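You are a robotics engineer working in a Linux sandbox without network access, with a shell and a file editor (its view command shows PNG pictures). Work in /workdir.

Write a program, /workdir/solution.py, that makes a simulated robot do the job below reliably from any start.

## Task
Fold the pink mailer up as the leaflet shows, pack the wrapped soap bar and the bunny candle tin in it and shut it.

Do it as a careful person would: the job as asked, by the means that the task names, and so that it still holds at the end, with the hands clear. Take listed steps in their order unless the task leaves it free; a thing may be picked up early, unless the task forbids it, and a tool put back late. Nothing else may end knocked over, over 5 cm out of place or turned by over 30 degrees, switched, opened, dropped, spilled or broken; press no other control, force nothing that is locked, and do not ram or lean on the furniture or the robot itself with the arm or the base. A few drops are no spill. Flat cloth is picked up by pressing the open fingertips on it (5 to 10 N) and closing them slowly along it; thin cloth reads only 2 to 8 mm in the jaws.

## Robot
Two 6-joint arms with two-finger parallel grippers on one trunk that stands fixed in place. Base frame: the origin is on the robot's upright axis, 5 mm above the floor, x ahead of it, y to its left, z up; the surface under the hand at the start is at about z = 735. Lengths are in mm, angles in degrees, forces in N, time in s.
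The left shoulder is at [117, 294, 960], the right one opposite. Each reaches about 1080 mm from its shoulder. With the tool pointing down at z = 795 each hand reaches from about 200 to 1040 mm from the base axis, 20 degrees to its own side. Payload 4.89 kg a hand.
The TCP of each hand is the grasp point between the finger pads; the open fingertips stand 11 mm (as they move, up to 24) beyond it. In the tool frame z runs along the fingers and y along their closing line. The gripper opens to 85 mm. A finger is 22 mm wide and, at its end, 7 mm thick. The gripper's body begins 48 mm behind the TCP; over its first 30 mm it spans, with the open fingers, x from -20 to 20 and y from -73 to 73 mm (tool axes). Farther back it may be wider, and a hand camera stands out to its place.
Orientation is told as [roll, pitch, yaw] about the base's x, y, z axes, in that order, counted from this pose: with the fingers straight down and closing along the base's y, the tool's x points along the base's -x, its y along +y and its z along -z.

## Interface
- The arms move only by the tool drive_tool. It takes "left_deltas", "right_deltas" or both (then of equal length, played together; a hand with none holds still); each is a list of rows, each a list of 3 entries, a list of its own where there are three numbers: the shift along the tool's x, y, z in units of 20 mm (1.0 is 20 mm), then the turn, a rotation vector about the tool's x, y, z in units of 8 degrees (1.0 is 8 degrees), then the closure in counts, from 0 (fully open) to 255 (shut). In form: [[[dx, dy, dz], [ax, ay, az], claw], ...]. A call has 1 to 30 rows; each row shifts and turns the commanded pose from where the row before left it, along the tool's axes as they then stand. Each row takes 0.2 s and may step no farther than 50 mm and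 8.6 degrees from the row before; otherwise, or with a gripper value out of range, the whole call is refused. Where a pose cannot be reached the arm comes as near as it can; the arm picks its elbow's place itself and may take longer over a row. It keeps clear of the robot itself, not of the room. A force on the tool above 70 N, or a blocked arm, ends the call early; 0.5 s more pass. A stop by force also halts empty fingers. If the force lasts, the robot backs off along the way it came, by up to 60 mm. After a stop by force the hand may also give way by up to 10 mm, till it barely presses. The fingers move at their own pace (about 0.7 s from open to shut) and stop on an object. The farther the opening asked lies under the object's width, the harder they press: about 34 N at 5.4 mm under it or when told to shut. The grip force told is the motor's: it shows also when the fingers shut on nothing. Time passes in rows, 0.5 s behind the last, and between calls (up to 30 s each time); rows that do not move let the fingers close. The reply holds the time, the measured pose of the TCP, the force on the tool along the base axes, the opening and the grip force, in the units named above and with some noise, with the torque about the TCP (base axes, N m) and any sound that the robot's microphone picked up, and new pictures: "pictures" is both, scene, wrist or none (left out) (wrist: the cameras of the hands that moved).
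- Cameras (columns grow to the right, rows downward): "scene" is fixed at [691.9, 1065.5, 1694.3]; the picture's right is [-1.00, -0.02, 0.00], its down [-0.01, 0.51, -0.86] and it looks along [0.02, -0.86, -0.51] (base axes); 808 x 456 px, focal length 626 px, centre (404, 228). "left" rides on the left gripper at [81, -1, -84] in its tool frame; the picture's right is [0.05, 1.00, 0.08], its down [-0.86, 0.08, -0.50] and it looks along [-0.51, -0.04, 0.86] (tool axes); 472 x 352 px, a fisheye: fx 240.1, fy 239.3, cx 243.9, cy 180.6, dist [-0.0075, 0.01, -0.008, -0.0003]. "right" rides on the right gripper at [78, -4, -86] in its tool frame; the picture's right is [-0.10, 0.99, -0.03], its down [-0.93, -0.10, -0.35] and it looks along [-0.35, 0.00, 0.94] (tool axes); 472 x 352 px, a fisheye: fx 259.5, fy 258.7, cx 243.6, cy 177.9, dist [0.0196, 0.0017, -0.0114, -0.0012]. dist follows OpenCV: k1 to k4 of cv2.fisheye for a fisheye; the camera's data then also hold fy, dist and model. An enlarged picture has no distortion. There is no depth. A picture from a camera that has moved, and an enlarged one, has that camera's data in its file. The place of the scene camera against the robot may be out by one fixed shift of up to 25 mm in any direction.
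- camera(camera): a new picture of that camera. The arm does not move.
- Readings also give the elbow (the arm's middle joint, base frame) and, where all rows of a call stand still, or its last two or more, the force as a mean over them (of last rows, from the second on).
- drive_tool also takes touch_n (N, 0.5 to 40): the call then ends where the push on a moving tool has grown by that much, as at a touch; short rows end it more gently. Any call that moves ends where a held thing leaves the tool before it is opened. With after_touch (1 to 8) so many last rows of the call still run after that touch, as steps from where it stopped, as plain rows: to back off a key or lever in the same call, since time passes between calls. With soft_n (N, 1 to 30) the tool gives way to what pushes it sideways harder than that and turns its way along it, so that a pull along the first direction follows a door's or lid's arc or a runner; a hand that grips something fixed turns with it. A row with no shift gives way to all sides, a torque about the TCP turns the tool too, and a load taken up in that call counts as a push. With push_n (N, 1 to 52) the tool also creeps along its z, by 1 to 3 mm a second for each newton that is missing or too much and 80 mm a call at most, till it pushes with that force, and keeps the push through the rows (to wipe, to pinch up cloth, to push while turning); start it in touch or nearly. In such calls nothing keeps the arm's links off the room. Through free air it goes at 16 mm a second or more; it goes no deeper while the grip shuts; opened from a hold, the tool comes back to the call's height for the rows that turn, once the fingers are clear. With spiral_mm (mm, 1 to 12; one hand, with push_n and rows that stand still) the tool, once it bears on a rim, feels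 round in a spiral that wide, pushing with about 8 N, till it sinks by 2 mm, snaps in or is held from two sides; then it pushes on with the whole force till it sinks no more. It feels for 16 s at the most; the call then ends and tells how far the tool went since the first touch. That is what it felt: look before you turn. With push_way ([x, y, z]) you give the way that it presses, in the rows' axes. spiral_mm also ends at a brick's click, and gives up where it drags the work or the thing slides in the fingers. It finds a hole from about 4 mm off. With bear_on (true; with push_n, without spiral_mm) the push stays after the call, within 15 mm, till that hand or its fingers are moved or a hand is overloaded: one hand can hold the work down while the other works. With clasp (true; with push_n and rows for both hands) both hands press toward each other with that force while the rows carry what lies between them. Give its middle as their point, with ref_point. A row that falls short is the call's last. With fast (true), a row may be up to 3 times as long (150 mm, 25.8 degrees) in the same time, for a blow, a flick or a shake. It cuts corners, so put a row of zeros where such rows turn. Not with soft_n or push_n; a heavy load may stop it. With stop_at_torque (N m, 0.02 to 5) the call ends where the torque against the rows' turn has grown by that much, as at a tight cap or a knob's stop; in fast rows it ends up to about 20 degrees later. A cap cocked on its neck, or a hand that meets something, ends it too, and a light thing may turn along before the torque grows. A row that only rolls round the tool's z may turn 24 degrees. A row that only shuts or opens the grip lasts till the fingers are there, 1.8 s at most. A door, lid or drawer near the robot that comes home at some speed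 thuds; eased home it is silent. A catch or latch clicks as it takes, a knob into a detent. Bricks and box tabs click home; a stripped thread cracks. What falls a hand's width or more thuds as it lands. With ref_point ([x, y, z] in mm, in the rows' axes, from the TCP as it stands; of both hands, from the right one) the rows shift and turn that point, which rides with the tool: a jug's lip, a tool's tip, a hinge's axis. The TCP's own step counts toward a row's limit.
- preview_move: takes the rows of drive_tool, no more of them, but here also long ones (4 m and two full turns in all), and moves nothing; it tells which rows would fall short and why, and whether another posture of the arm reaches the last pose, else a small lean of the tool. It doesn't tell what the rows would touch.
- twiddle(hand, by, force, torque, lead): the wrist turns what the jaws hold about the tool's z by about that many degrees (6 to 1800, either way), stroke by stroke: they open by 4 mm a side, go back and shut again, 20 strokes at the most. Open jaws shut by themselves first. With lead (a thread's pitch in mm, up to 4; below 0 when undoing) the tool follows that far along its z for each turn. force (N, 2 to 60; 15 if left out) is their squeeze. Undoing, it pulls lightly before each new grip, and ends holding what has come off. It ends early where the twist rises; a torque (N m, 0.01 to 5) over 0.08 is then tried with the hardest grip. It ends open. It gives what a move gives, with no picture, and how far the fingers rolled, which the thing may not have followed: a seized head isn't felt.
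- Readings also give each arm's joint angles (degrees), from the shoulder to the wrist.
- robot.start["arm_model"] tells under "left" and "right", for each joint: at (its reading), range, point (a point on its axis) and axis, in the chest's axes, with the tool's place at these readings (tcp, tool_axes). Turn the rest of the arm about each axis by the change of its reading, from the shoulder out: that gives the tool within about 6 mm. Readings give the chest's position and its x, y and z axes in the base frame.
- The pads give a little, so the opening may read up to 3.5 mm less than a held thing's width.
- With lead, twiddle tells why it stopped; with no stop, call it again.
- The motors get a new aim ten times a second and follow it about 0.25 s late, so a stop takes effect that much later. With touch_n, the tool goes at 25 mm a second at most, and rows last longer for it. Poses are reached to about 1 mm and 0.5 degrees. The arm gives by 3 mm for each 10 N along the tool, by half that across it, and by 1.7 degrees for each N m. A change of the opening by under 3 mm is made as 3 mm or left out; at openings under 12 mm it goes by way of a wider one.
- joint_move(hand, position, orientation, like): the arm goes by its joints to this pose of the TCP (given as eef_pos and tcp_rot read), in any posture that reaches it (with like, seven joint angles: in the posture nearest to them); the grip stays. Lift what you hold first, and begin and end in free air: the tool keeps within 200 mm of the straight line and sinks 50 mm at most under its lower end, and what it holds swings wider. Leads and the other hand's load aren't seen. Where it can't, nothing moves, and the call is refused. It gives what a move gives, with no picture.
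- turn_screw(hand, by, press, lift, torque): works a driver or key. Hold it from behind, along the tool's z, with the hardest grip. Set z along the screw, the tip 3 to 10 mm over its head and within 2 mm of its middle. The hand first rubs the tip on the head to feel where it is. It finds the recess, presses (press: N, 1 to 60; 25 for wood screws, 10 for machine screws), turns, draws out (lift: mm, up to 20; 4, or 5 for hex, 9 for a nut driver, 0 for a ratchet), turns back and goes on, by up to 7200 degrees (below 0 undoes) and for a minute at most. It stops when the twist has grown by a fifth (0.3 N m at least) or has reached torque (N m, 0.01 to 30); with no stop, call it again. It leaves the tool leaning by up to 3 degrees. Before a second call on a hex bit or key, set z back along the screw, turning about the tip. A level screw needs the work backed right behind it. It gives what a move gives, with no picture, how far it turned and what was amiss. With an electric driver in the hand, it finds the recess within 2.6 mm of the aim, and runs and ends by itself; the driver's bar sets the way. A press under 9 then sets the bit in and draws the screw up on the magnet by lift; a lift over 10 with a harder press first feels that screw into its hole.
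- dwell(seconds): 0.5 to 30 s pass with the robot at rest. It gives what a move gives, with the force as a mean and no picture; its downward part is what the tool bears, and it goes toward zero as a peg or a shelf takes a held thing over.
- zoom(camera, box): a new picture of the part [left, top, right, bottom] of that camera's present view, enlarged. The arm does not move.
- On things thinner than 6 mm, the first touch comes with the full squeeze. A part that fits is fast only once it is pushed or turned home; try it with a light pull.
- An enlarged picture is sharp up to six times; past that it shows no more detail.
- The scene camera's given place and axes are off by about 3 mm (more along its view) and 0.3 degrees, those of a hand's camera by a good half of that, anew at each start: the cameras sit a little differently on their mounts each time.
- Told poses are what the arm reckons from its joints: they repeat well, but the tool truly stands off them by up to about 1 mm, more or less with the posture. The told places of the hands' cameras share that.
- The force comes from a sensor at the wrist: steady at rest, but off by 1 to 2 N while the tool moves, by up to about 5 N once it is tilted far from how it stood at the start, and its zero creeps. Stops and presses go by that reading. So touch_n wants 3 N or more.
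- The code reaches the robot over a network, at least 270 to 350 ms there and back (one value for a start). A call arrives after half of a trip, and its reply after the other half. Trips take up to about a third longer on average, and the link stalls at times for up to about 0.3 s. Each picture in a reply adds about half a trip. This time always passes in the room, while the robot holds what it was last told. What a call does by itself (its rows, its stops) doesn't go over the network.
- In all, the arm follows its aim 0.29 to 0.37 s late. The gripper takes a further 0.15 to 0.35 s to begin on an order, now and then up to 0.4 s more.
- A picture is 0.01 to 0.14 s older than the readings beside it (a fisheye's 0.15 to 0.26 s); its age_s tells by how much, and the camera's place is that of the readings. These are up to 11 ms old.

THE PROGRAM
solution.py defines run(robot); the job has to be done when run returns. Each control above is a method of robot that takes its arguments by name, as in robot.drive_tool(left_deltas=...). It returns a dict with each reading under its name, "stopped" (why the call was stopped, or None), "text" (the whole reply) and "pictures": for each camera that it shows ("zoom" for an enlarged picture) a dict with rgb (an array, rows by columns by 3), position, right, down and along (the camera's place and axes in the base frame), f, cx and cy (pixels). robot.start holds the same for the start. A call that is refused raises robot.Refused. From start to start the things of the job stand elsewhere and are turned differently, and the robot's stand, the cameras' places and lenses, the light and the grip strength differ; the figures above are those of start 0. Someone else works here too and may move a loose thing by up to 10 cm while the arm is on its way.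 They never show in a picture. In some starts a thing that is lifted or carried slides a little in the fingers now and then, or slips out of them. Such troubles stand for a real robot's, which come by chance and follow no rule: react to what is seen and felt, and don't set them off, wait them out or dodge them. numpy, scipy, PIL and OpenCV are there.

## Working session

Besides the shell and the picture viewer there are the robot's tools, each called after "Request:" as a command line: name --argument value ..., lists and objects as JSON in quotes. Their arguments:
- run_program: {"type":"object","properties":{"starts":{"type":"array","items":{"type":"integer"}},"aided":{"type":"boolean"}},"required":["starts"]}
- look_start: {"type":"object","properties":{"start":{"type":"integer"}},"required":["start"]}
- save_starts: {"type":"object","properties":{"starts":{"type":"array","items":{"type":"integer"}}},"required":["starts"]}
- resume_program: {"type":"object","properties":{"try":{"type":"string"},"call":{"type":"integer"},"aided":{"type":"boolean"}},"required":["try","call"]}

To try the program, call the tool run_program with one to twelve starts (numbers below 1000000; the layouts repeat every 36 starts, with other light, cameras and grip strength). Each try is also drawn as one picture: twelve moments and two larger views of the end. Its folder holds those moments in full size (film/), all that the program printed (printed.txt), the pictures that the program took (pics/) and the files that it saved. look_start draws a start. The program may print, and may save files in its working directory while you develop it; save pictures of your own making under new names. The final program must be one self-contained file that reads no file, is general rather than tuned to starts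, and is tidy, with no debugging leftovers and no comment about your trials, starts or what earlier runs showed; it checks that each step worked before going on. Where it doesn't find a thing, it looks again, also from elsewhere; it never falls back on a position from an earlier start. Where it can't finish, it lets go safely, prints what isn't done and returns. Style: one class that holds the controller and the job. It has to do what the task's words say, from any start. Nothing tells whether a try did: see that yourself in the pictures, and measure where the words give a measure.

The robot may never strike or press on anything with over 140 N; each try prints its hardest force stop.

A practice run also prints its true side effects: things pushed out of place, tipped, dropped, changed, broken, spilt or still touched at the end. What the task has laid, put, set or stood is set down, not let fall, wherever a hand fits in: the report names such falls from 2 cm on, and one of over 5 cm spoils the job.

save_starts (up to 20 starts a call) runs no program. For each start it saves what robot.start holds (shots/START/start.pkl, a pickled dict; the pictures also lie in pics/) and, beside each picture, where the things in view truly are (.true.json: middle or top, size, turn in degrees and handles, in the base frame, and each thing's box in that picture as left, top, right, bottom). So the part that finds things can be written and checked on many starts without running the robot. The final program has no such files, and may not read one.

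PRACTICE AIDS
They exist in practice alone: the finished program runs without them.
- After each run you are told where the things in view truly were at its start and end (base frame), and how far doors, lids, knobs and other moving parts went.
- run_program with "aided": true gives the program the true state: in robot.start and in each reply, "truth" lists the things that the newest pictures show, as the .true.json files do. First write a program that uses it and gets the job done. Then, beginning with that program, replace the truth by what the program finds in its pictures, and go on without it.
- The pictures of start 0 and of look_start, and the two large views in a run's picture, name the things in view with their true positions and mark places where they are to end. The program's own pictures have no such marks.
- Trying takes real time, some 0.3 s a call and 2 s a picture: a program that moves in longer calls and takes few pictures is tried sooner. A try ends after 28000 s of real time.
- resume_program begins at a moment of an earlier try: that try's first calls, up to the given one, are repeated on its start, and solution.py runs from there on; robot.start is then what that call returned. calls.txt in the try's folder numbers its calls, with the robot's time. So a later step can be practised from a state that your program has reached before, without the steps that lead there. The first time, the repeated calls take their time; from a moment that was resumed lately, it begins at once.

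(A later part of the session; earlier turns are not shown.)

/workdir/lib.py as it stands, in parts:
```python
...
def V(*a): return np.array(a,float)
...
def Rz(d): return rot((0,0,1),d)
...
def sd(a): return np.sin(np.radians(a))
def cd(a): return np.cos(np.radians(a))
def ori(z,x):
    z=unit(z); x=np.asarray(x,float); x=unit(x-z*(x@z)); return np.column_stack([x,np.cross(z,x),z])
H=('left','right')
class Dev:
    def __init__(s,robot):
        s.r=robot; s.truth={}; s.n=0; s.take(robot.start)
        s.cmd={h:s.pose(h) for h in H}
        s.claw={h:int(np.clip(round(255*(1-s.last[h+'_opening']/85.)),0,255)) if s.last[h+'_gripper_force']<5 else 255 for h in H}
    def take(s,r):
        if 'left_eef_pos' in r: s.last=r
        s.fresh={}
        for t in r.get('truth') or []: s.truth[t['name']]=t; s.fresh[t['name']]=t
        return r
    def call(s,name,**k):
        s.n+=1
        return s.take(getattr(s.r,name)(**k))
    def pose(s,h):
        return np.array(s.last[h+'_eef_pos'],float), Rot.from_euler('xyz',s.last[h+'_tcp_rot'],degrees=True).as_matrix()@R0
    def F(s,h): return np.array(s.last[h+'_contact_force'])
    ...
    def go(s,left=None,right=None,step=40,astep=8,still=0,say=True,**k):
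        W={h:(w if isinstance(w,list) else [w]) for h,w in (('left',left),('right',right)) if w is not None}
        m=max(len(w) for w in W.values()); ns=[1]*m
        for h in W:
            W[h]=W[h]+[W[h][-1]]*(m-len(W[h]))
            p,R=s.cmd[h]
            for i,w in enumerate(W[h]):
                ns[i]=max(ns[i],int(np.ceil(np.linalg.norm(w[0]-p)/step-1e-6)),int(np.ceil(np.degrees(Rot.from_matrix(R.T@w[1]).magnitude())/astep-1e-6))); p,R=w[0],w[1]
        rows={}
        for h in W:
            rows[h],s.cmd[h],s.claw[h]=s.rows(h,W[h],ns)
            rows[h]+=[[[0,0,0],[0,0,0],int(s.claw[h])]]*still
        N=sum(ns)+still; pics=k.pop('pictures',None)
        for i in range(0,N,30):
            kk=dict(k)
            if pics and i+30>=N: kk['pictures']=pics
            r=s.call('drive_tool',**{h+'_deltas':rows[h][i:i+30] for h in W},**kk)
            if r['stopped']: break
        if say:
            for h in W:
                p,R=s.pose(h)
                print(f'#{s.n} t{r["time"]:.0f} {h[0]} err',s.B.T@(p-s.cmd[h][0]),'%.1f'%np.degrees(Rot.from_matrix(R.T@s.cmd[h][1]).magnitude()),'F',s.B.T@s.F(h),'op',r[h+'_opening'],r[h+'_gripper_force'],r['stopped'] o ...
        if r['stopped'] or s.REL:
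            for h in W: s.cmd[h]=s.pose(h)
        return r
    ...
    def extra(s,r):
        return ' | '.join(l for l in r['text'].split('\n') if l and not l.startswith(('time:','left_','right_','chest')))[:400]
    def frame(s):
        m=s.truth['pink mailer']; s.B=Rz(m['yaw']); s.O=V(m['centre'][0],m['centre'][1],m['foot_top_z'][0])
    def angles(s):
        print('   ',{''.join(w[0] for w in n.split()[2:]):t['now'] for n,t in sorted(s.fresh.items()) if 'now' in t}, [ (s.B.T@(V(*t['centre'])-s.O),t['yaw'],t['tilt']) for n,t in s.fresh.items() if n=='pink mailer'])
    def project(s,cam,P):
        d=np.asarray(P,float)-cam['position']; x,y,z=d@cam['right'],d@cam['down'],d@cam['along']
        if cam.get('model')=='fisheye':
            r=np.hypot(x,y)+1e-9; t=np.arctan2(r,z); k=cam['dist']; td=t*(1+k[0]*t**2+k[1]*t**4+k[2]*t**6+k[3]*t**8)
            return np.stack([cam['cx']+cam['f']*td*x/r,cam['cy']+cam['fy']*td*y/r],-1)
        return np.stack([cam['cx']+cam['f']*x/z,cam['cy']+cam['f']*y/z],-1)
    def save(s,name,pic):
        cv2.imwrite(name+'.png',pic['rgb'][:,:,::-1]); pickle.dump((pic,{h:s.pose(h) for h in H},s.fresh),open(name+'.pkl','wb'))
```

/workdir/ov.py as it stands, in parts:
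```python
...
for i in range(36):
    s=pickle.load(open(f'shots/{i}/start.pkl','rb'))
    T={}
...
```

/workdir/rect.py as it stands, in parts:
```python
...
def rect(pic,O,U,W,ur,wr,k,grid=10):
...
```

View /workdir/v/a.png

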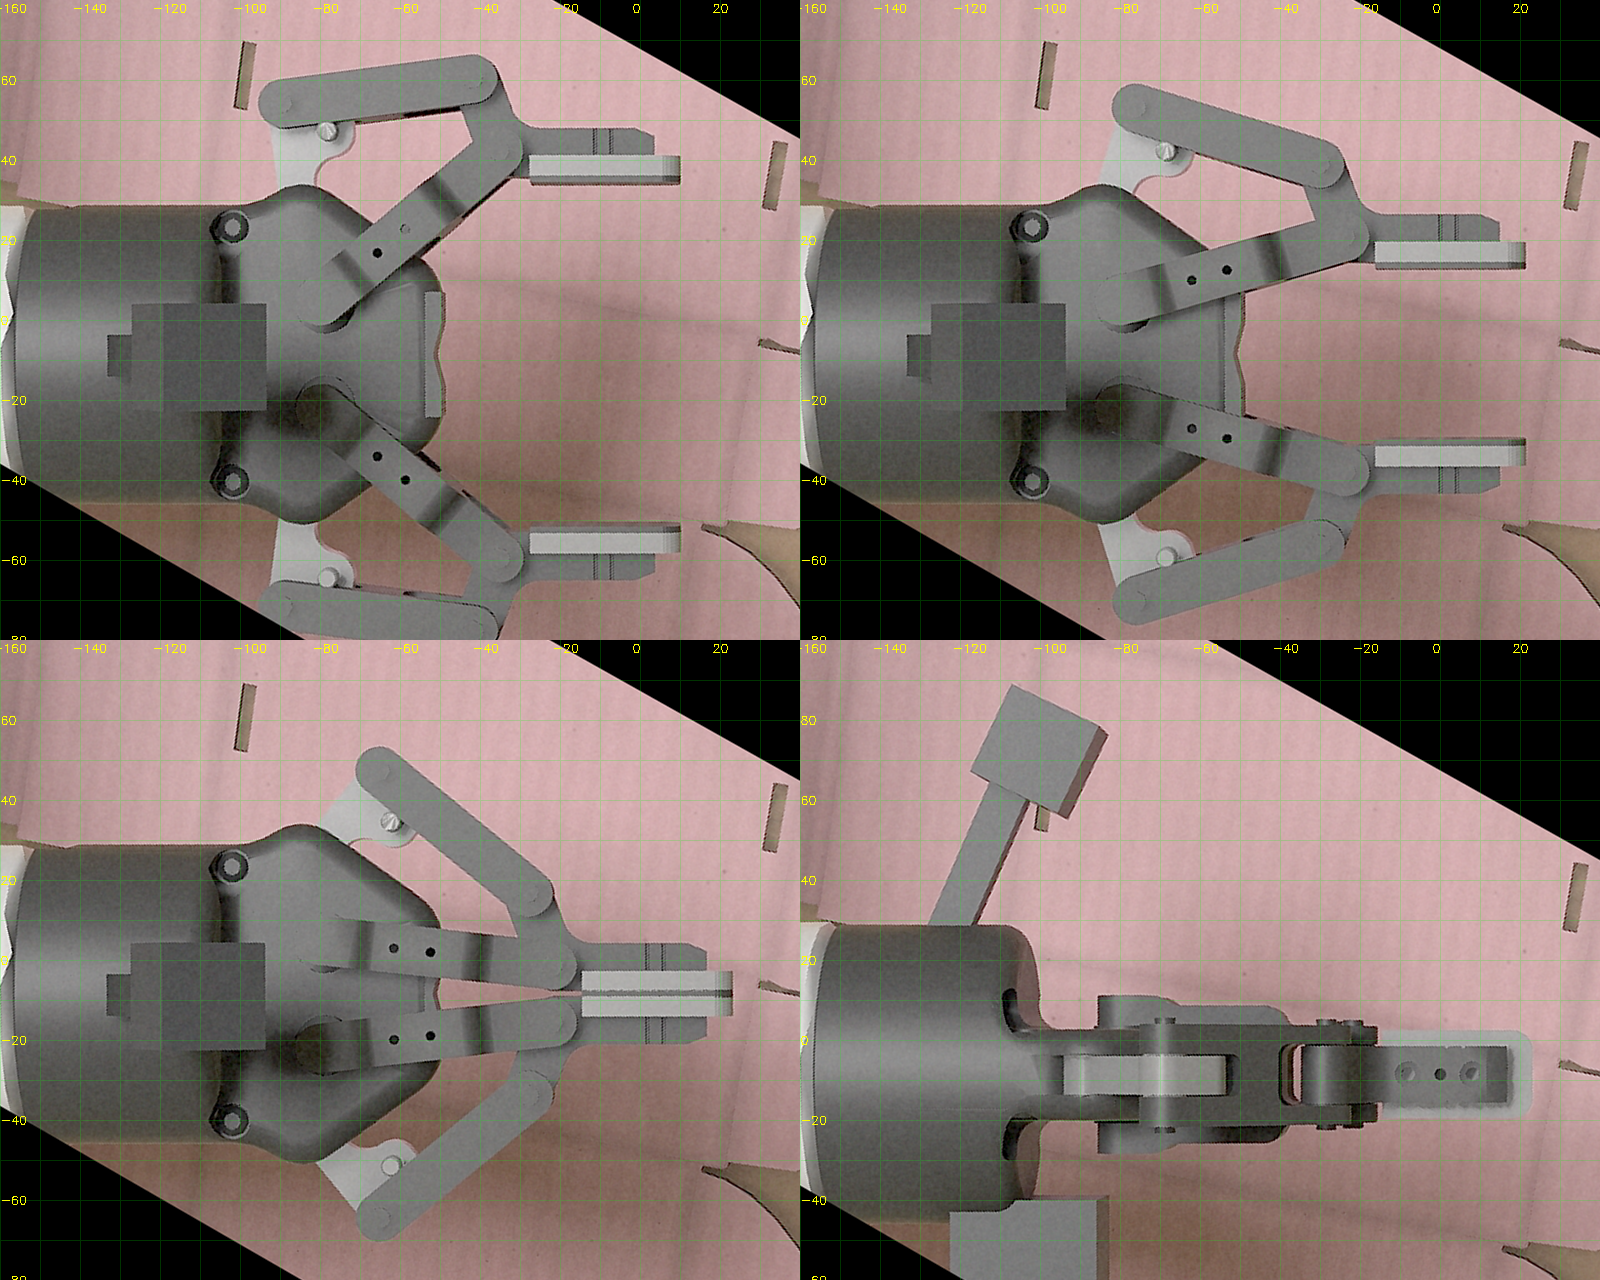

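View /workdir/runs/004_start4/film.png

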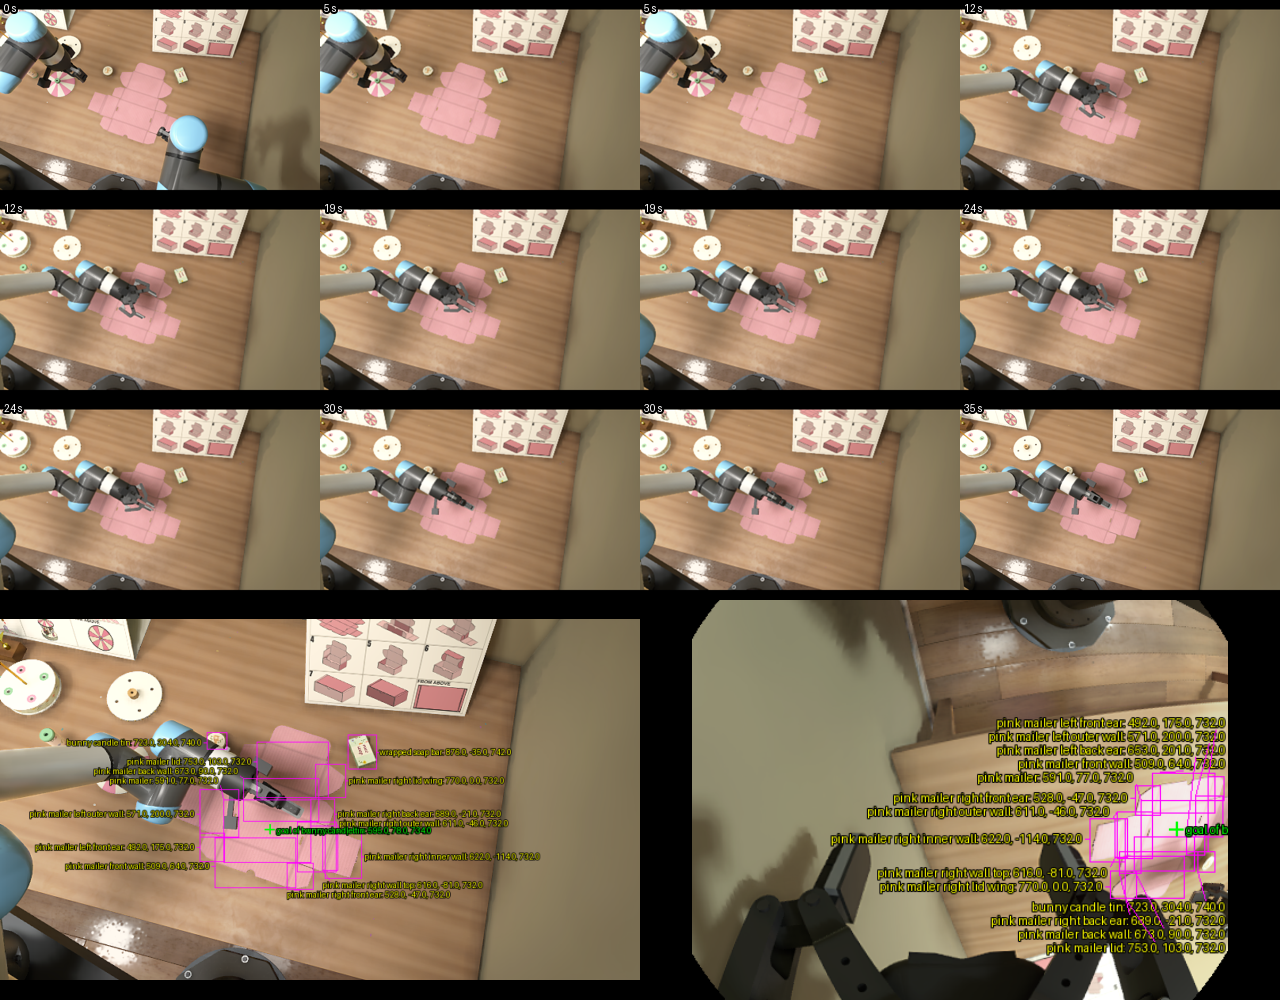

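```bash
cd /workdir; cat > r2.py <<'E'
from rect import *
B=Rz(-80.75); O=V(591,77,734)
ims=[]
pic,P,_=pickle.load(open(f'runs/004_start4/b0.pkl','rb'))
# find slots
def slot(n,sx,O):
    pic=pickle.load(open(f'runs/004_start4/{n}.pkl','rb'))[0]
    im=rect(pic,O,B[:,0],B[:,1],(sx*86-25,sx*86+25),(-35,35),8,0).astype(float)
    m=((im[...,0]<im[...,1]*0.85)|(im[...,2]<0.7*np.median(im[...,2]))); ys,xs=np.nonzero(m)
    lo,hi=np.percentile(xs,[0.5,99.5])/8+sx*86-25, 35-np.percentile(ys,[0.5,99.5])/8
    print(lo,hi); return V(lo.mean(),hi.mean(),0)
a,b=slot('b0',-1,O),slot('b1',1,O)
O=O+B@(a+b)/2; B=B@Rz(np.degrees(np.arctan2(b[1]-a[1],b[0]-a[0]))); print(O,np.linalg.norm(a-b))
def R(n,u,w): 
    return rect(pickle.load(open(f'runs/004_start4/{n}.pkl','rb'))[0],O,B[:,0],B[:,1],u,w,5)
cv2.imwrite('v/a.png',np.vstack([R('b5',(-20,240),(130,280)),R('b3',(-20,240),(20,130)),R('b1',(-20,240),(-120,20))]))
E
python3 r2.py
```

```text
[-89.8 -85.1] [19.9 -1.8]
[83.8 88.5] [20.  -1.6]
[599.9  79.1 734. ] 173.5625450125977
```

View /workdir/v/a.png

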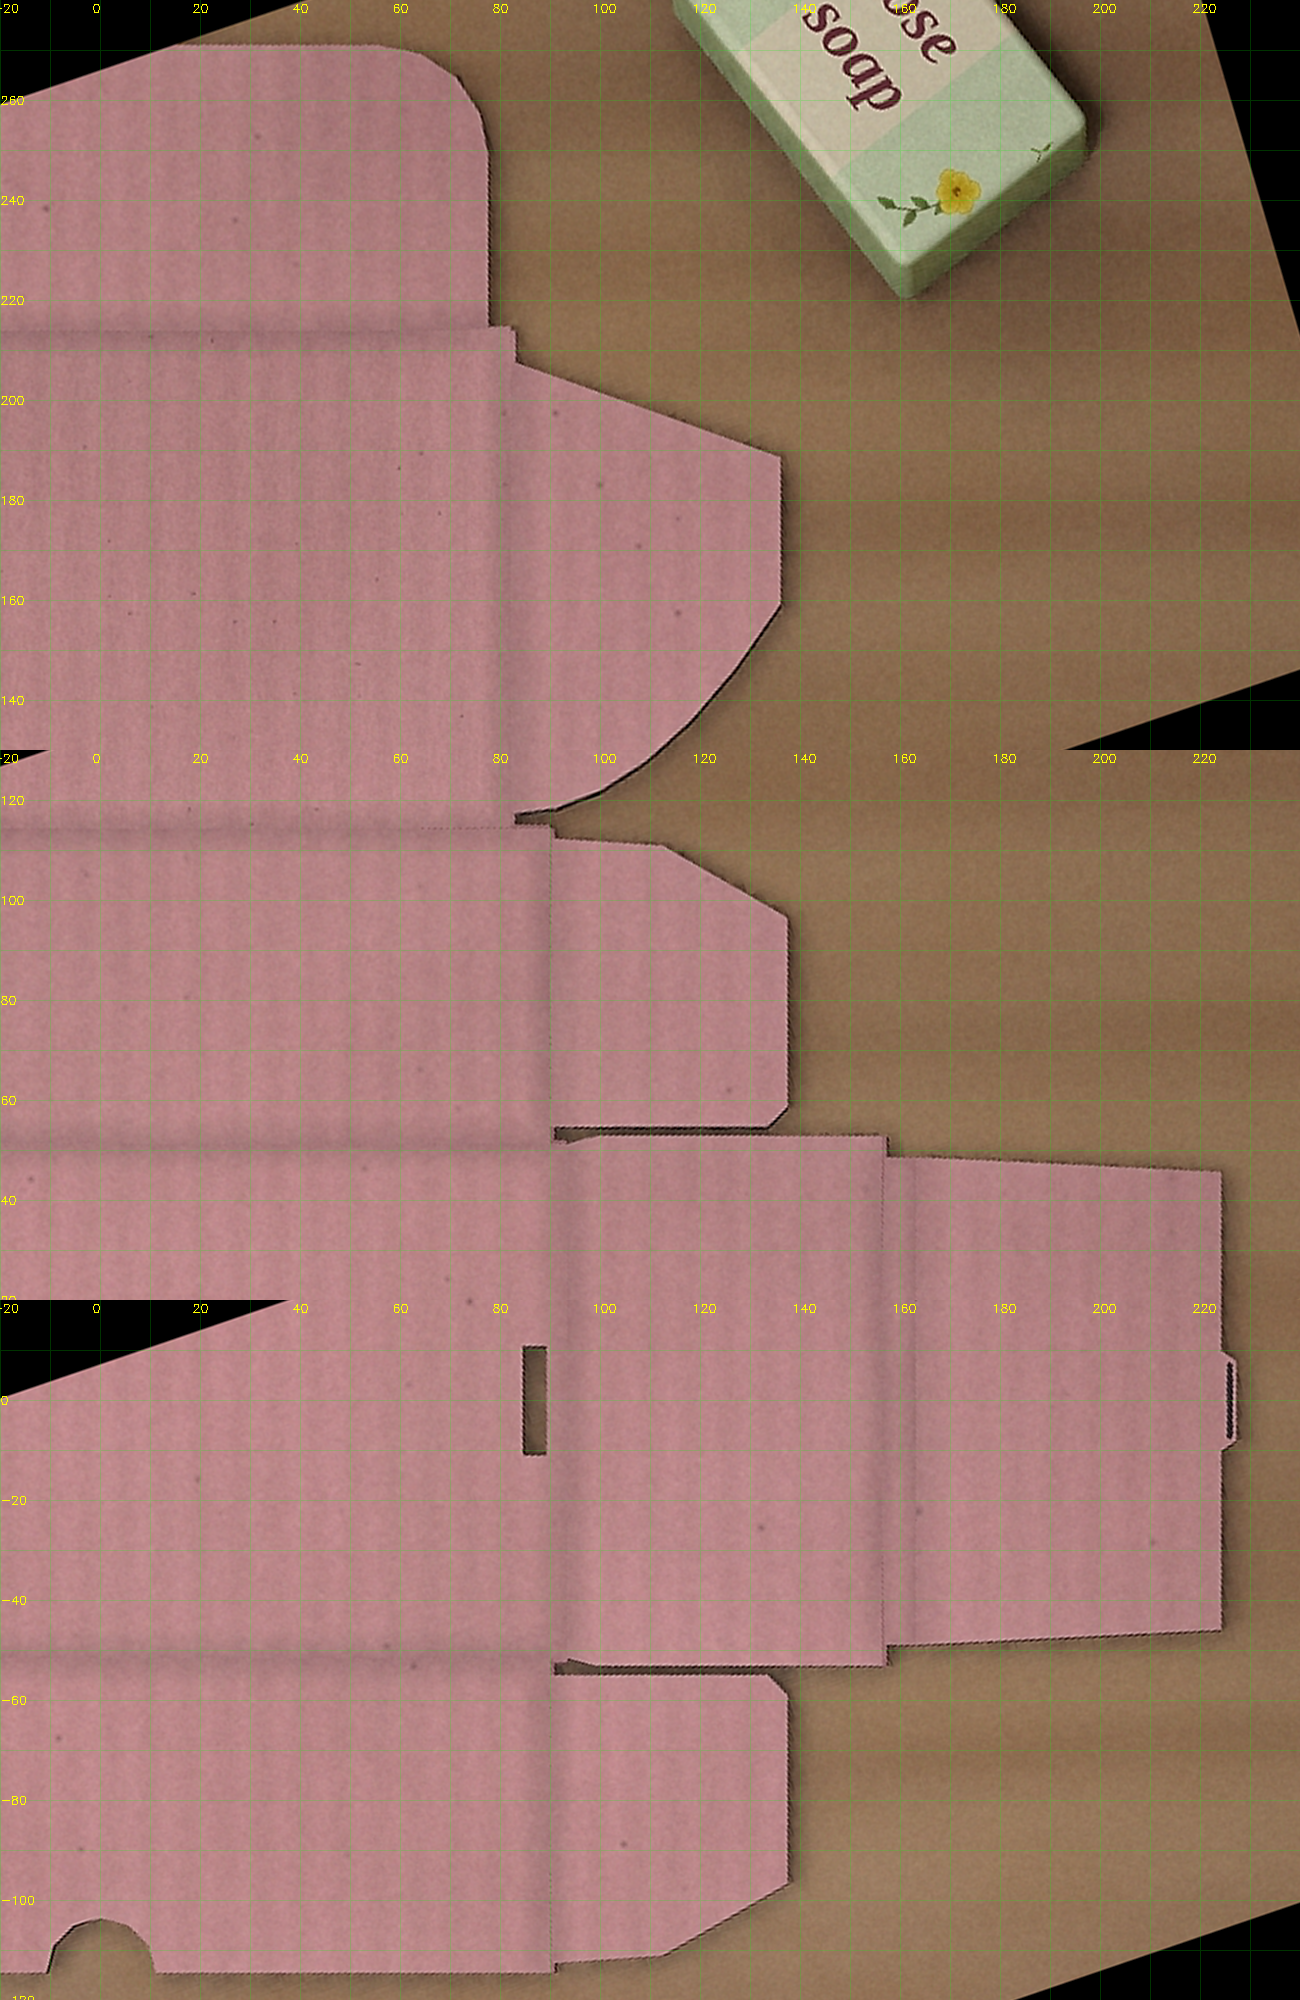

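```bash
cd /workdir; cat > r3.py <<'E'
from rect import *
ims=[]
k=0.17
for i in range(36):
    s=pickle.load(open(f'shots/{i}/start.pkl','rb'))
    im=rect(s['pictures']['scene'],V(0,0,740),V(0,-1,0),V(1,0,0),(-900,1000),(-100,1400),k,0)
    P=lambda x,y:(int((-y+900)*k),int((1400-x)*k))
    for y in (-420,420): cv2.circle(im,P(60,y),8,(255,255,0),2)
    for x in (500,1000): cv2.line(im,P(x,-30),P(x,30),(0,255,0),1)
    cv2.line(im,P(0,0),P(1400,0),(0,255,0),1)
    for h in H: cv2.circle(im,P(*s[h+'_eef_pos'][:2]),4,(0,0,255),-1)
    cv2.putText(im,str(i),(5,20),0,0.6,(0,255,255),2); ims.append(im)
    print(i,s['left_eef_pos'],s['right_eef_pos'],s['right_tcp_rot'],s['chest position'][2],s['pictures']['left']['rgb'].shape,s['pictures']['left']['f'],s['pictures']['right']['f'],s['pictures']['scene']['f']) if i<10 else 0
cv2.imwrite('v/a.png',np.vstack([np.hstack(ims[r*6:r*6+6]) for r in range(6)]))
E
python3 r3.py
```

```text
0 [580.6, 508.7, 973.6] [530.2, -491.1, 1018.0] [-0.1, -0.1, 0.2] 959.9 (352, 472, 3) 240.1 259.5 626.4
1 [533.6, 532.1, 1043.0] [330.0, -440.6, 1024.4] [0.0, 0.0, 0.0] 960.2 (352, 472, 3) 259.7 247.2 626.4
2 [555.3, 74.4, 1040.8] [450.7, -385.8, 973.5] [0.0, 0.2, 0.0] 959.9 (352, 472, 3) 252.9 260.0 626.4
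3 [609.4, 212.8, 1062.3] [632.6, -297.4, 1060.9] [0.0, 0.0, 0.0] 960.0 (352, 472, 3) 239.8 253.9 550.1
4 [577.2, 284.8, 1035.1] [536.7, -162.5, 1031.9] [-0.1, -0.1, 0.0] 959.9 (352, 472, 3) 268.0 236.2 538.9
5 [622.2, 96.3, 996.0] [403.7, -389.0, 1047.6] [-0.1, 0.1, 0.0] 959.9 (352, 472, 3) 266.9 234.9 626.4
6 [560.3, 6.4, 1018.4] [353.4, -435.0, 1076.0] [0.0, 0.0, 0.1] 960.0 (352, 472, 3) 255.4 241.1 337.2
7 [546.2, 125.9, 1069.7] [611.3, -435.5, 1027.1] [0.0, 0.0, 0.0] 960.0 (352, 472, 3) 265.0 251.9 626.4
8 [562.8, 226.1, 994.1] [554.9, -372.8, 1071.6] [0.1, 0.0, 0.0] 960.0 (352, 472, 3) 246.3 245.4 483.0
9 [688.7, 237.3, 1035.4] [577.6, -224.6, 1039.2] [0.0, -0.1, 0.0] 960.2 (352, 472, 3) 262.4 231.9 626.4
```

View /workdir/v/a.png

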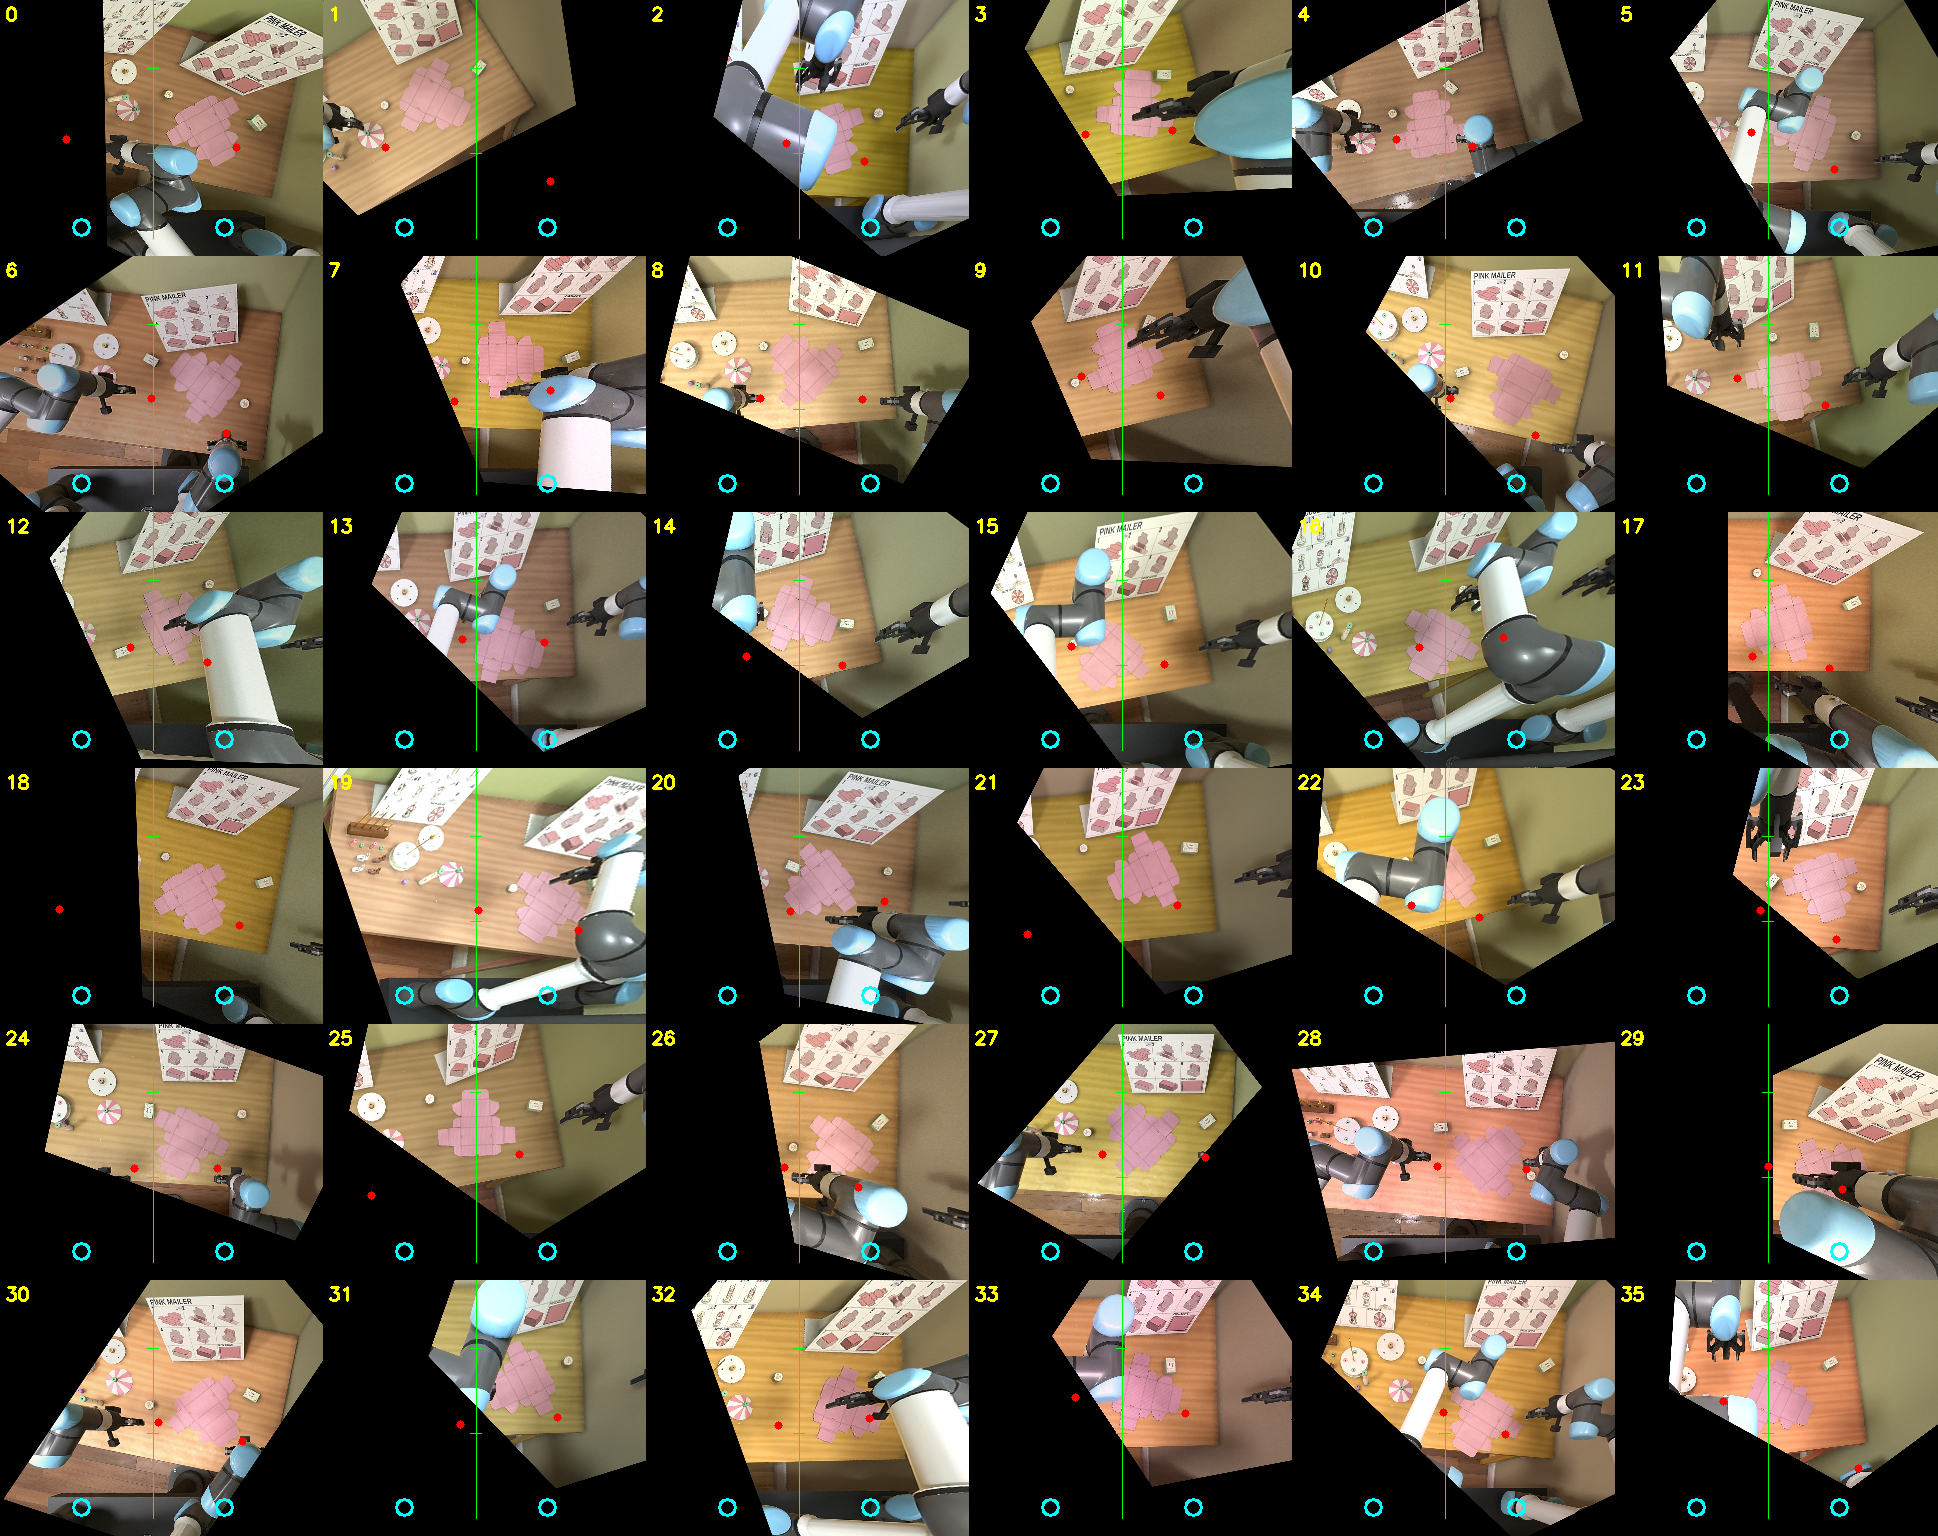

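```bash
cd /workdir; python3 - <<'E'
s=open('lib.py').read()
s=s.replace("('time:','left_','right_','chest')","('time:','left_','right_','chest','left joints','right joints','stops so far','stopped in')")
s+='''    def W(s,p): return s.O+s.B@np.asarray(p,float)
    def T(s,tip,z,x,off=(0,0,24),c=None):
        R=s.B@ori(z,x); p=s.W(tip)-R@V(*off)
        return (p,R) if c is None else (p,R,c)
    def tip(s,h,off=(0,0,24)):
        p,R=s.pose(h); return s.B.T@(p+R@V(*off)-s.O)
    def shot(s,name,P=(0,30,40),half=150):
        if not hasattr(s,'sc'): s.sc=s.call('camera',camera='scene')['pictures']['scene']
        sc=s.sc; P=s.W(P)
        u=s.project(sc,P); k=half*sc['f']/((P-sc['position'])@sc['along'])
        r=s.call('zoom',camera='scene',box=[max(0,int(u[0]-k*1.77)),max(0,int(u[1]-k)),min(807,int(u[0]+k*1.77)),min(455,int(u[1]+k))]); s.save(name,r['pictures']['zoom']); print(name,end=''); s.angles()
'''
open('lib.py','w').write(s)
E
cat > e2.py <<'E'
def run(robot):
    d=Dev(robot); d.frame(); DN=V(0,0,-1)
    zl=V(sd(25),0,-cd(25)); xl=V(0,-1,0)
    d.go(left=d.T((-70,30,60),zl,xl,c=255),right=d.T((60,-135,60),DN,(0,-1,0),c=255))
    d.go(left=d.T((-70,30,12),zl,xl),right=d.T((60,-135,6),DN,(0,-1,0)))
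    for z in (2,1,0,-1,-2,1):
        d.go(right=d.T((60,-135,z),DN,(0,-1,0)),still=2); print(z,d.tip('right'))
    for z in (7,5,3,1):
        d.go(left=d.T((-70,30,z),zl,xl),still=2); print(z,d.tip('left'))
    for y in (-117,-115,-114,-113):
        d.go(right=d.T((60,y,0.8),DN,(0,-1,0),off=(-11,0,24)),still=2); print(y,d.tip('right',(-11,0,24)),d.F('left'))
    d.shot('a0')
    P=lambda a,r=61.5:d.T((60,-51.5-r*cd(a),0.8+r*sd(a)),DN,(0,-1,0),off=(-11,0,24))
    for a0,a1 in ((0,10),(10,20),(20,40)):
        d.go(right=[P(a) for a in np.arange(a0+2,a1+1,2)],still=2); d.shot(f'a{a1}')
    d.go(right=d.T((60,-135,40),DN,(0,-1,0))); d.shot('r40')
    d.call('dwell',seconds=10); d.shot('r40b')
E
cat lib.py e2.py > solution.py
```

```text
(no output)
```

Request:
run_program --starts '[25]' --aided true

```text
start 25: the program ran to its end; ended at 54 s after 28 calls; force stops 0; side effects: gift mailer is still touched; picture: runs/005_start25/film.png
truly, at the start (base frame, mm): pink mailer middle [727.0, 15.0, 746.0], turned -88.0 degrees; wrapped soap bar middle [894.0, -317.0, 754.0], turned 80.0 degrees; pink mailer inside top [731.0, 15.0, 747.0], turned -88.0 degrees; bunny candle tin middle [934.0, 290.0, 754.0], turned -136.0 degrees; pink mailer right inner wall middle [733.0, -178.0, 746.0], turned to -0.0 degrees (shut 90.0, open 0.0); pink mailer right wall top middle [732.0, -145.0, 746.0], turned to -0.0 degrees (shut 90.0, open 0.0); pink mailer right front ear middle [649.0, -100.0, 746.0], turned to -0.0 degrees (shut 90.0, open 0.0); flowered carousel column middle [604.0, 628.0, 797.0], turned -51.0 degrees; pink mailer right outer wall middle [731.0, -110.0, 746.0], turned to -0.0 degrees (shut 90.0, open 0.0); pink mailer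 right back ear middle [812.0, -95.0, 746.0], turned to 0.0 degrees (shut 90.0, open 0.0); pink mailer front wall middle [645.0, 13.0, 746.0], turned to 0.0 degrees (shut 90.0, open 0.0); pink mailer right lid wing middle [895.0, -85.0, 746.0], turned to 0.0 degrees (shut 90.0, open 0.0); pink mailer back wall middle [810.0, 18.0, 746.0], turned to -0.0 degrees (shut 90.0, open 0.0); striped carousel roof middle [694.0, 520.0, 767.0], turned -116.0 degrees
truly, at the end (base frame, mm): pink mailer middle [728.0, 15.0, 746.0], turned -88.0 degrees; wrapped soap bar middle [894.0, -317.0, 754.0], turned 80.0 degrees; pink mailer inside top [732.0, 15.0, 747.0], turned -88.0 degrees; bunny candle tin middle [934.0, 290.0, 754.0], turned -136.0 degrees; pink mailer left outer wall middle [723.0, 140.0, 746.0], turned to 0.0 degrees (shut 90.0, open 0.0); pink mailer left back ear middle [805.0, 131.0, 746.0], turned to 0.0 degrees (shut 90.0, open 0.0); pink mailer left wall top middle [722.0, 175.0, 746.0], turned to -0.0 degrees (shut 90.0, open 0.0); pink mailer right front ear middle [651.0, -101.0, 746.0], turned to 0.0 degrees (shut 90.0, open 0.0); pink mailer back wall middle [812.0, 18.0, 746.0], turned to 0.0 degrees (shut 90.0, open 0.0); pink mailer front wall middle [646.0, 12.0, 746.0], turned to 0.2 degrees (shut 90.0, open 0.0); pink mailer left front ear middle [642.0, 124.0, 746.0], turned to 0.0 degrees (shut 90.0, open 0.0); pink mailer left inner wall middle [721.0, 209.0, 746.0], turned to -0.0 degrees (shut 90.0, open 0.0); pink mailer left lid wing middle [888.0, 126.0, 746.0], turned to 0.0 degrees (shut 90.0, open 0.0); pink mailer lid middle [893.0, 22.0, 746.0], turned to -0.0 degrees (shut 90.0, open 0.0); pink mailer right outer wall middle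 [733.0, -110.0, 746.0], turned to -0.0 degrees (shut 90.0, open 0.0); pink mailer right wall top middle [735.0, -145.0, 746.0], turned to 0.0 degrees (shut 90.0, open 0.0)
truly, parts that move: pink mailer right inner wall turns from 90 (shut) to 0 (open) degrees: -0 at the start, -0 to -0 on the way, -0 at the end; pink mailer right wall top turns from 90 (shut) to 0 (open) degrees: -0 at the start, -0 to -0 on the way, 0 at the end; pink mailer right front ear turns from 90 (shut) to 0 (open) degrees: -0 at the start, -0 to -0 on the way, 0 at the end; pink mailer right outer wall turns from 90 (shut) to 0 (open) degrees: -0 at the start, -0 to -0 on the way, -0 at the end; pink mailer right back ear turns from 90 (shut) to 0 (open) degrees: 0 at the start, 0 to 0 on the way, 0 at the end; pink mailer front wall turns from 90 (shut) to 0 (open) degrees: 0 at the start, 0 to 0.2 on the way, 0.2 at the end; pink mailer right lid wing turns from 90 (shut) to 0 (open) degrees: 0 at the start, 0 to 0 on the way, 0 at the end; pink mailer back wall turns from 90 (shut) to 0 (open) degrees: -0 at the start, -0 to -0 on the way, 0 at the end
op 0.0 54.9  
0 [  60.2 -134.5    0.1]
#6 t12 r err [0.  0.5 0.4] 0.3 F [ 0.2 -0.1  0.7] op 0.0 54.1  
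-1 [  60.  -134.5   -0.6]
#7 t14 r err [0.  0.5 1.4] 0.3 F [ 0.2 -0.4  3.1] op 0.0 54.6  
-2 [  60.  -134.5   -0.6]
#8 t16 r err [0.  0.5 0.3] 0.3 F [ 0.1 -0.3  0.3] op 0.0 54.4  
1 [  60.1 -134.5    1.3]
#9 t18 l err [-0.9  0.1  0.2] 0.2 F [-0.1 -0.1 -0.4] op 0.0 56.4  
7 [-70.9  30.2   7.2]
#10 t19 l err [-0.7  0.1  0.1] 0.2 F [-0.1 -0.5  0. ] op 0.0 56.4  
5 [-70.7  30.2   5.1]
#11 t21 l err [-0.6  0.3  1.4] 0.2 F [-0.2 -1.2  3.1] op 0.0 55.9  
3 [-70.7  30.4   4.4]
#12 t22 l err [-0.6  0.3  3.1] 0.1 F [-0.3 -2.2  5.7] op 0.0 55.5  
1 [-70.6  30.4   4.1]
#13 t24 r err [ 0.1 -0.1 -0.3] 0.3 F [ 0.3 -0.6  0. ] op 0.0 54.3  
-117 [  60.2 -117.1    0.5] [-1.8  0.1  6. ]
#14 t26 r err [-0.4  0.5  0.1] 0.3 F [-0.  -1.3  0. ] op 0.0 54.4  
-115 [  59.7 -114.5    0.9] [-2.2  0.3  5. ]
#15 t27 r err [ 0.1 -0.2  0.2] 0.3 F [-0.1 -1.3  0. ] op 0.0 59.9  
-114 [  60.1 -114.2    1. ] [-1.6  0.   5.8]
#16 t29 r err [-0.1  0.1  0.1] 0.3 F [-0.1 -2.2  0.2] op 0.0 60.4  
-113 [  60.  -112.9    0.9] [-1.2 -0.3  5.3]
a0    {'bw': 0.0, 'fw': 0.0, 'lbe': 0.0, 'lfe': 0.0, 'liw': -0.0, 'llw': 0.0, 'low': 0.0, 'lwt': -0.0, 'l': 0.0, 'rfe': 0.0, 'row': -0.0, 'rwt': 0.0} [(array([0., 1., 2.]), -88.0, 0)]
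#19 t33 r err [-0.1  0.2  0.3] 0.3 F [-0.1  0.4  0. ] op 0.0 54.6  
a10    {'bw': 0.0, 'fw': 0.2, 'lbe': 0.0, 'lfe': 0.0, 'liw': -0.0, 'llw': 0.0, 'low': 0.0, 'lwt': -0.0, 'l': 0.0, 'rfe': 0.0, 'row': 0.0, 'rwt': 0.0} [(array([0., 1., 2.]), -88.0, 0)]
#21 t36 r err [-0.5  0.2  0.1] 0.3 F [ 0.4 -0.4 -0.6] op 0.0 55.1  
a20    {'bw': 0.0, 'fw': 0.2, 'lbe': 0.0, 'lfe': 0.0, 'liw': -0.0, 'llw': 0.0, 'low': 0.0, 'lwt': -0.0, 'l': 0.0, 'rfe': 0.0, 'row': 0.0, 'rwt': -0.0} [(array([0., 1., 2.]), -88.0, 0)]
#23 t40 r err [-0.3  0.8  0.3] 0.3 F [ 0.2 -0.3 -0.2] op 0.0 54.3  
a40    {'bw': 0.0, 'fw': 0.2, 'lbe': 0.0, 'lfe': 0.0, 'liw': -0.0, 'llw': 0.0, 'low': 0.0, 'lwt': -0.0, 'l': -0.0, 'rfe': 0.0, 'row': 0.0, 'rwt': -0.0} [(array([0., 1., 2.]), -88.0, 0)]
#25 t42 r err [-0.1  0.  -0.4] 0.3 F [0.2 0.4 0.3] op 0.0 53.9  
r40    {'bw': 0.0, 'fw': 0.2, 'lbe': 0.0, 'lfe': 0.0, 'liw': -0.0, 'llw': 0.0, 'low': 0.0, 'lwt': -0.0, 'l': -0.0, 'rfe': 0.0, 'row': 0.0, 'rwt': -0.0} [(array([0., 1., 2.]), -88.0, 0)]
r40b    {'bw': 0.0, 'fw': 0.2, 'lbe': 0.0, 'lfe': 0.0, 'liw': -0.0, 'llw': 0.0, 'low': 0.0, 'lwt': -0.0, 'l': -0.0, 'rfe': 0.0, 'row': -0.0, 'rwt': 0.0} [(array([0., 1., 2.]), -88.0, 0)]
```

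```bash
cd /workdir; python3 - <<'E'
s=open('lib.py').read()
s=s.replace("H=('left','right')\n","""H=('left','right')
import builtins
def print(*a,**k):
    if __name__=='lib': return builtins.print(*a,**k)
    with open('log.txt','a') as f: builtins.print(*a,file=f,**k)
""")
s=s.replace("if 'now' in t}","if 'now' in t and abs(t['now'])>0.3}")
open('lib.py','w').write(s)
E
cat > L <<'E'
#!/bin/bash
d=$(ls -d /workdir/runs/* | tail -1); ln -sfn $d /workdir/last; cat $d/log.txt | cut -c1-${1:-330}; tail -5 $d/printed.txt
E
chmod +x L
cat > e2.py <<'E'
def run(robot):
    d=Dev(robot); d.frame(); DN=V(0,0,-1)
    zl=V(0,-sd(20),-cd(20)); xl=V(0,-1,0)
    hold=lambda z:d.T((-10,180,z),zl,xl,off=(-11,0,11),c=0)
    d.go(left=hold(60),right=d.T((35,-135,60),DN,(0,-1,0),c=255))
    d.go(left=hold(8),right=d.T((35,-135,6),DN,(0,-1,0)))
    d.go(left=hold(-4),step=3,still=2)
    for y in (-117,-114,-113,-112):
        d.go(right=d.T((35,y,0.3),DN,(0,-1,0),off=(-11,0,24)),still=2); print(y,d.tip('right',(-11,0,24)),d.F('left'))
    d.shot('a0')
    P=lambda a,r=60.5:d.T((35,-51.5-r*cd(a),0.3+r*sd(a)),DN,(0,-1,0),off=(-11,0,24))
    for a0,a1 in ((0,10),(10,20),(20,40)):
        d.go(right=[P(a) for a in np.arange(a0+2,a1+1,2)],still=2); d.shot(f'a{a1}')
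    d.go(right=d.T((35,-135,40),DN,(0,-1,0))); d.shot('r40')
    d.call('dwell',seconds=10); d.shot('r40b')
E
cat lib.py e2.py > solution.py
```

```text
(no output)
```

Request:
run_program --starts '[25]' --aided true

```text
start 25: the program ran to its end; ended at 40 s after 19 calls; force stops 0; side effects: none; picture: runs/006_start25/film.png
truly, at the start (base frame, mm): pink mailer middle [727.0, 15.0, 746.0], turned -88.0 degrees; wrapped soap bar middle [894.0, -317.0, 754.0], turned 80.0 degrees; pink mailer inside top [731.0, 15.0, 747.0], turned -88.0 degrees; bunny candle tin middle [934.0, 290.0, 754.0], turned -136.0 degrees; pink mailer right inner wall middle [733.0, -178.0, 746.0], turned to -0.0 degrees (shut 90.0, open 0.0); pink mailer right wall top middle [732.0, -145.0, 746.0], turned to -0.0 degrees (shut 90.0, open 0.0); pink mailer right front ear middle [649.0, -100.0, 746.0], turned to -0.0 degrees (shut 90.0, open 0.0); flowered carousel column middle [604.0, 628.0, 797.0], turned -51.0 degrees; pink mailer right outer wall middle [731.0, -110.0, 746.0], turned to -0.0 degrees (shut 90.0, open 0.0); pink mailer right back ear middle [812.0, -95.0, 746.0], turned to 0.0 degrees (shut 90.0, open 0.0); pink mailer front wall middle [645.0, 13.0, 746.0], turned to 0.0 degrees (shut 90.0, open 0.0); pink mailer right lid wing middle [895.0, -85.0, 746.0], turned to 0.0 degrees (shut 90.0, open 0.0); pink mailer back wall middle [810.0, 18.0, 746.0], turned to -0.0 degrees (shut 90.0, open 0.0); striped carousel roof middle [694.0, 520.0, 767.0], turned -116.0 degrees
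truly, at the end (base frame, mm): pink mailer middle [727.0, 15.0, 746.0], turned -88.0 degrees; wrapped soap bar middle [894.0, -317.0, 754.0], turned 80.0 degrees; pink mailer inside top [731.0, 15.0, 747.0], turned -88.0 degrees; bunny candle tin middle [934.0, 290.0, 754.0], turned -136.0 degrees; pink mailer left back ear middle [805.0, 130.0, 746.0], turned to 0.0 degrees (shut 90.0, open 0.0); pink mailer left lid wing middle [888.0, 125.0, 746.0], turned to 0.0 degrees (shut 90.0, open 0.0); pink mailer back wall middle [810.0, 18.0, 746.0], turned to -0.0 degrees (shut 90.0, open 0.0); pink mailer lid middle [892.0, 20.0, 746.0], turned to -0.0 degrees (shut 90.0, open 0.0); pink mailer right front ear middle [649.0, -100.0, 746.0], turned to -0.0 degrees (shut 90.0, open 0.0); pink mailer front wall middle [645.0, 13.0, 746.0], turned to 0.0 degrees (shut 90.0, open 0.0); pink mailer left outer wall middle [724.0, 140.0, 746.0], turned to -0.0 degrees (shut 90.0, open 0.0); pink mailer left wall top middle [722.0, 175.0, 746.0], turned to -0.0 degrees (shut 90.0, open 0.0); pink mailer tuck flap middle [969.0, 23.0, 746.0], turned to -0.0 degrees (shut 90.0, open 0.0); pink mailer left inner wall middle [721.0, 209.0, 746.0], turned to -0.0 degrees (shut 90.0, open 0.0); pink mailer right outer wall middle [731.0, -110.0, 746.0], turned to -0.0 degrees (shut 90.0, open 0.0); pink mailer right wall top middle [732.0, -145.0, 746.0], turned to -0.0 degrees (shut 90.0, open 0.0)
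truly, parts that move: pink mailer right inner wall turns from 90 (shut) to 0 (open) degrees: -0 at the start, -0 to -0 on the way, -0 at the end; pink mailer right wall top turns from 90 (shut) to 0 (open) degrees: -0 at the start, -0 to -0 on the way, -0 at the end; pink mailer right front ear turns from 90 (shut) to 0 (open) degrees: -0 at the start, -0 to -0 on the way, -0 at the end; pink mailer right outer wall turns from 90 (shut) to 0 (open) degrees: -0 at the start, -0 to -0 on the way, -0 at the end; pink mailer right back ear turns from 90 (shut) to 0 (open) degrees: 0 at the start, 0 to 0 on the way, 0 at the end; pink mailer front wall turns from 90 (shut) to 0 (open) degrees: 0 at the start, 0 to 0 on the way, 0 at the end; pink mailer right lid wing turns from 90 (shut) to 0 (open) degrees: 0 at the start, 0 to 0 on the way, 0 at the end; pink mailer back wall turns from 90 (shut) to 0 (open) degrees: -0 at the start, -0 to -0 on the way, -0 at the end
```

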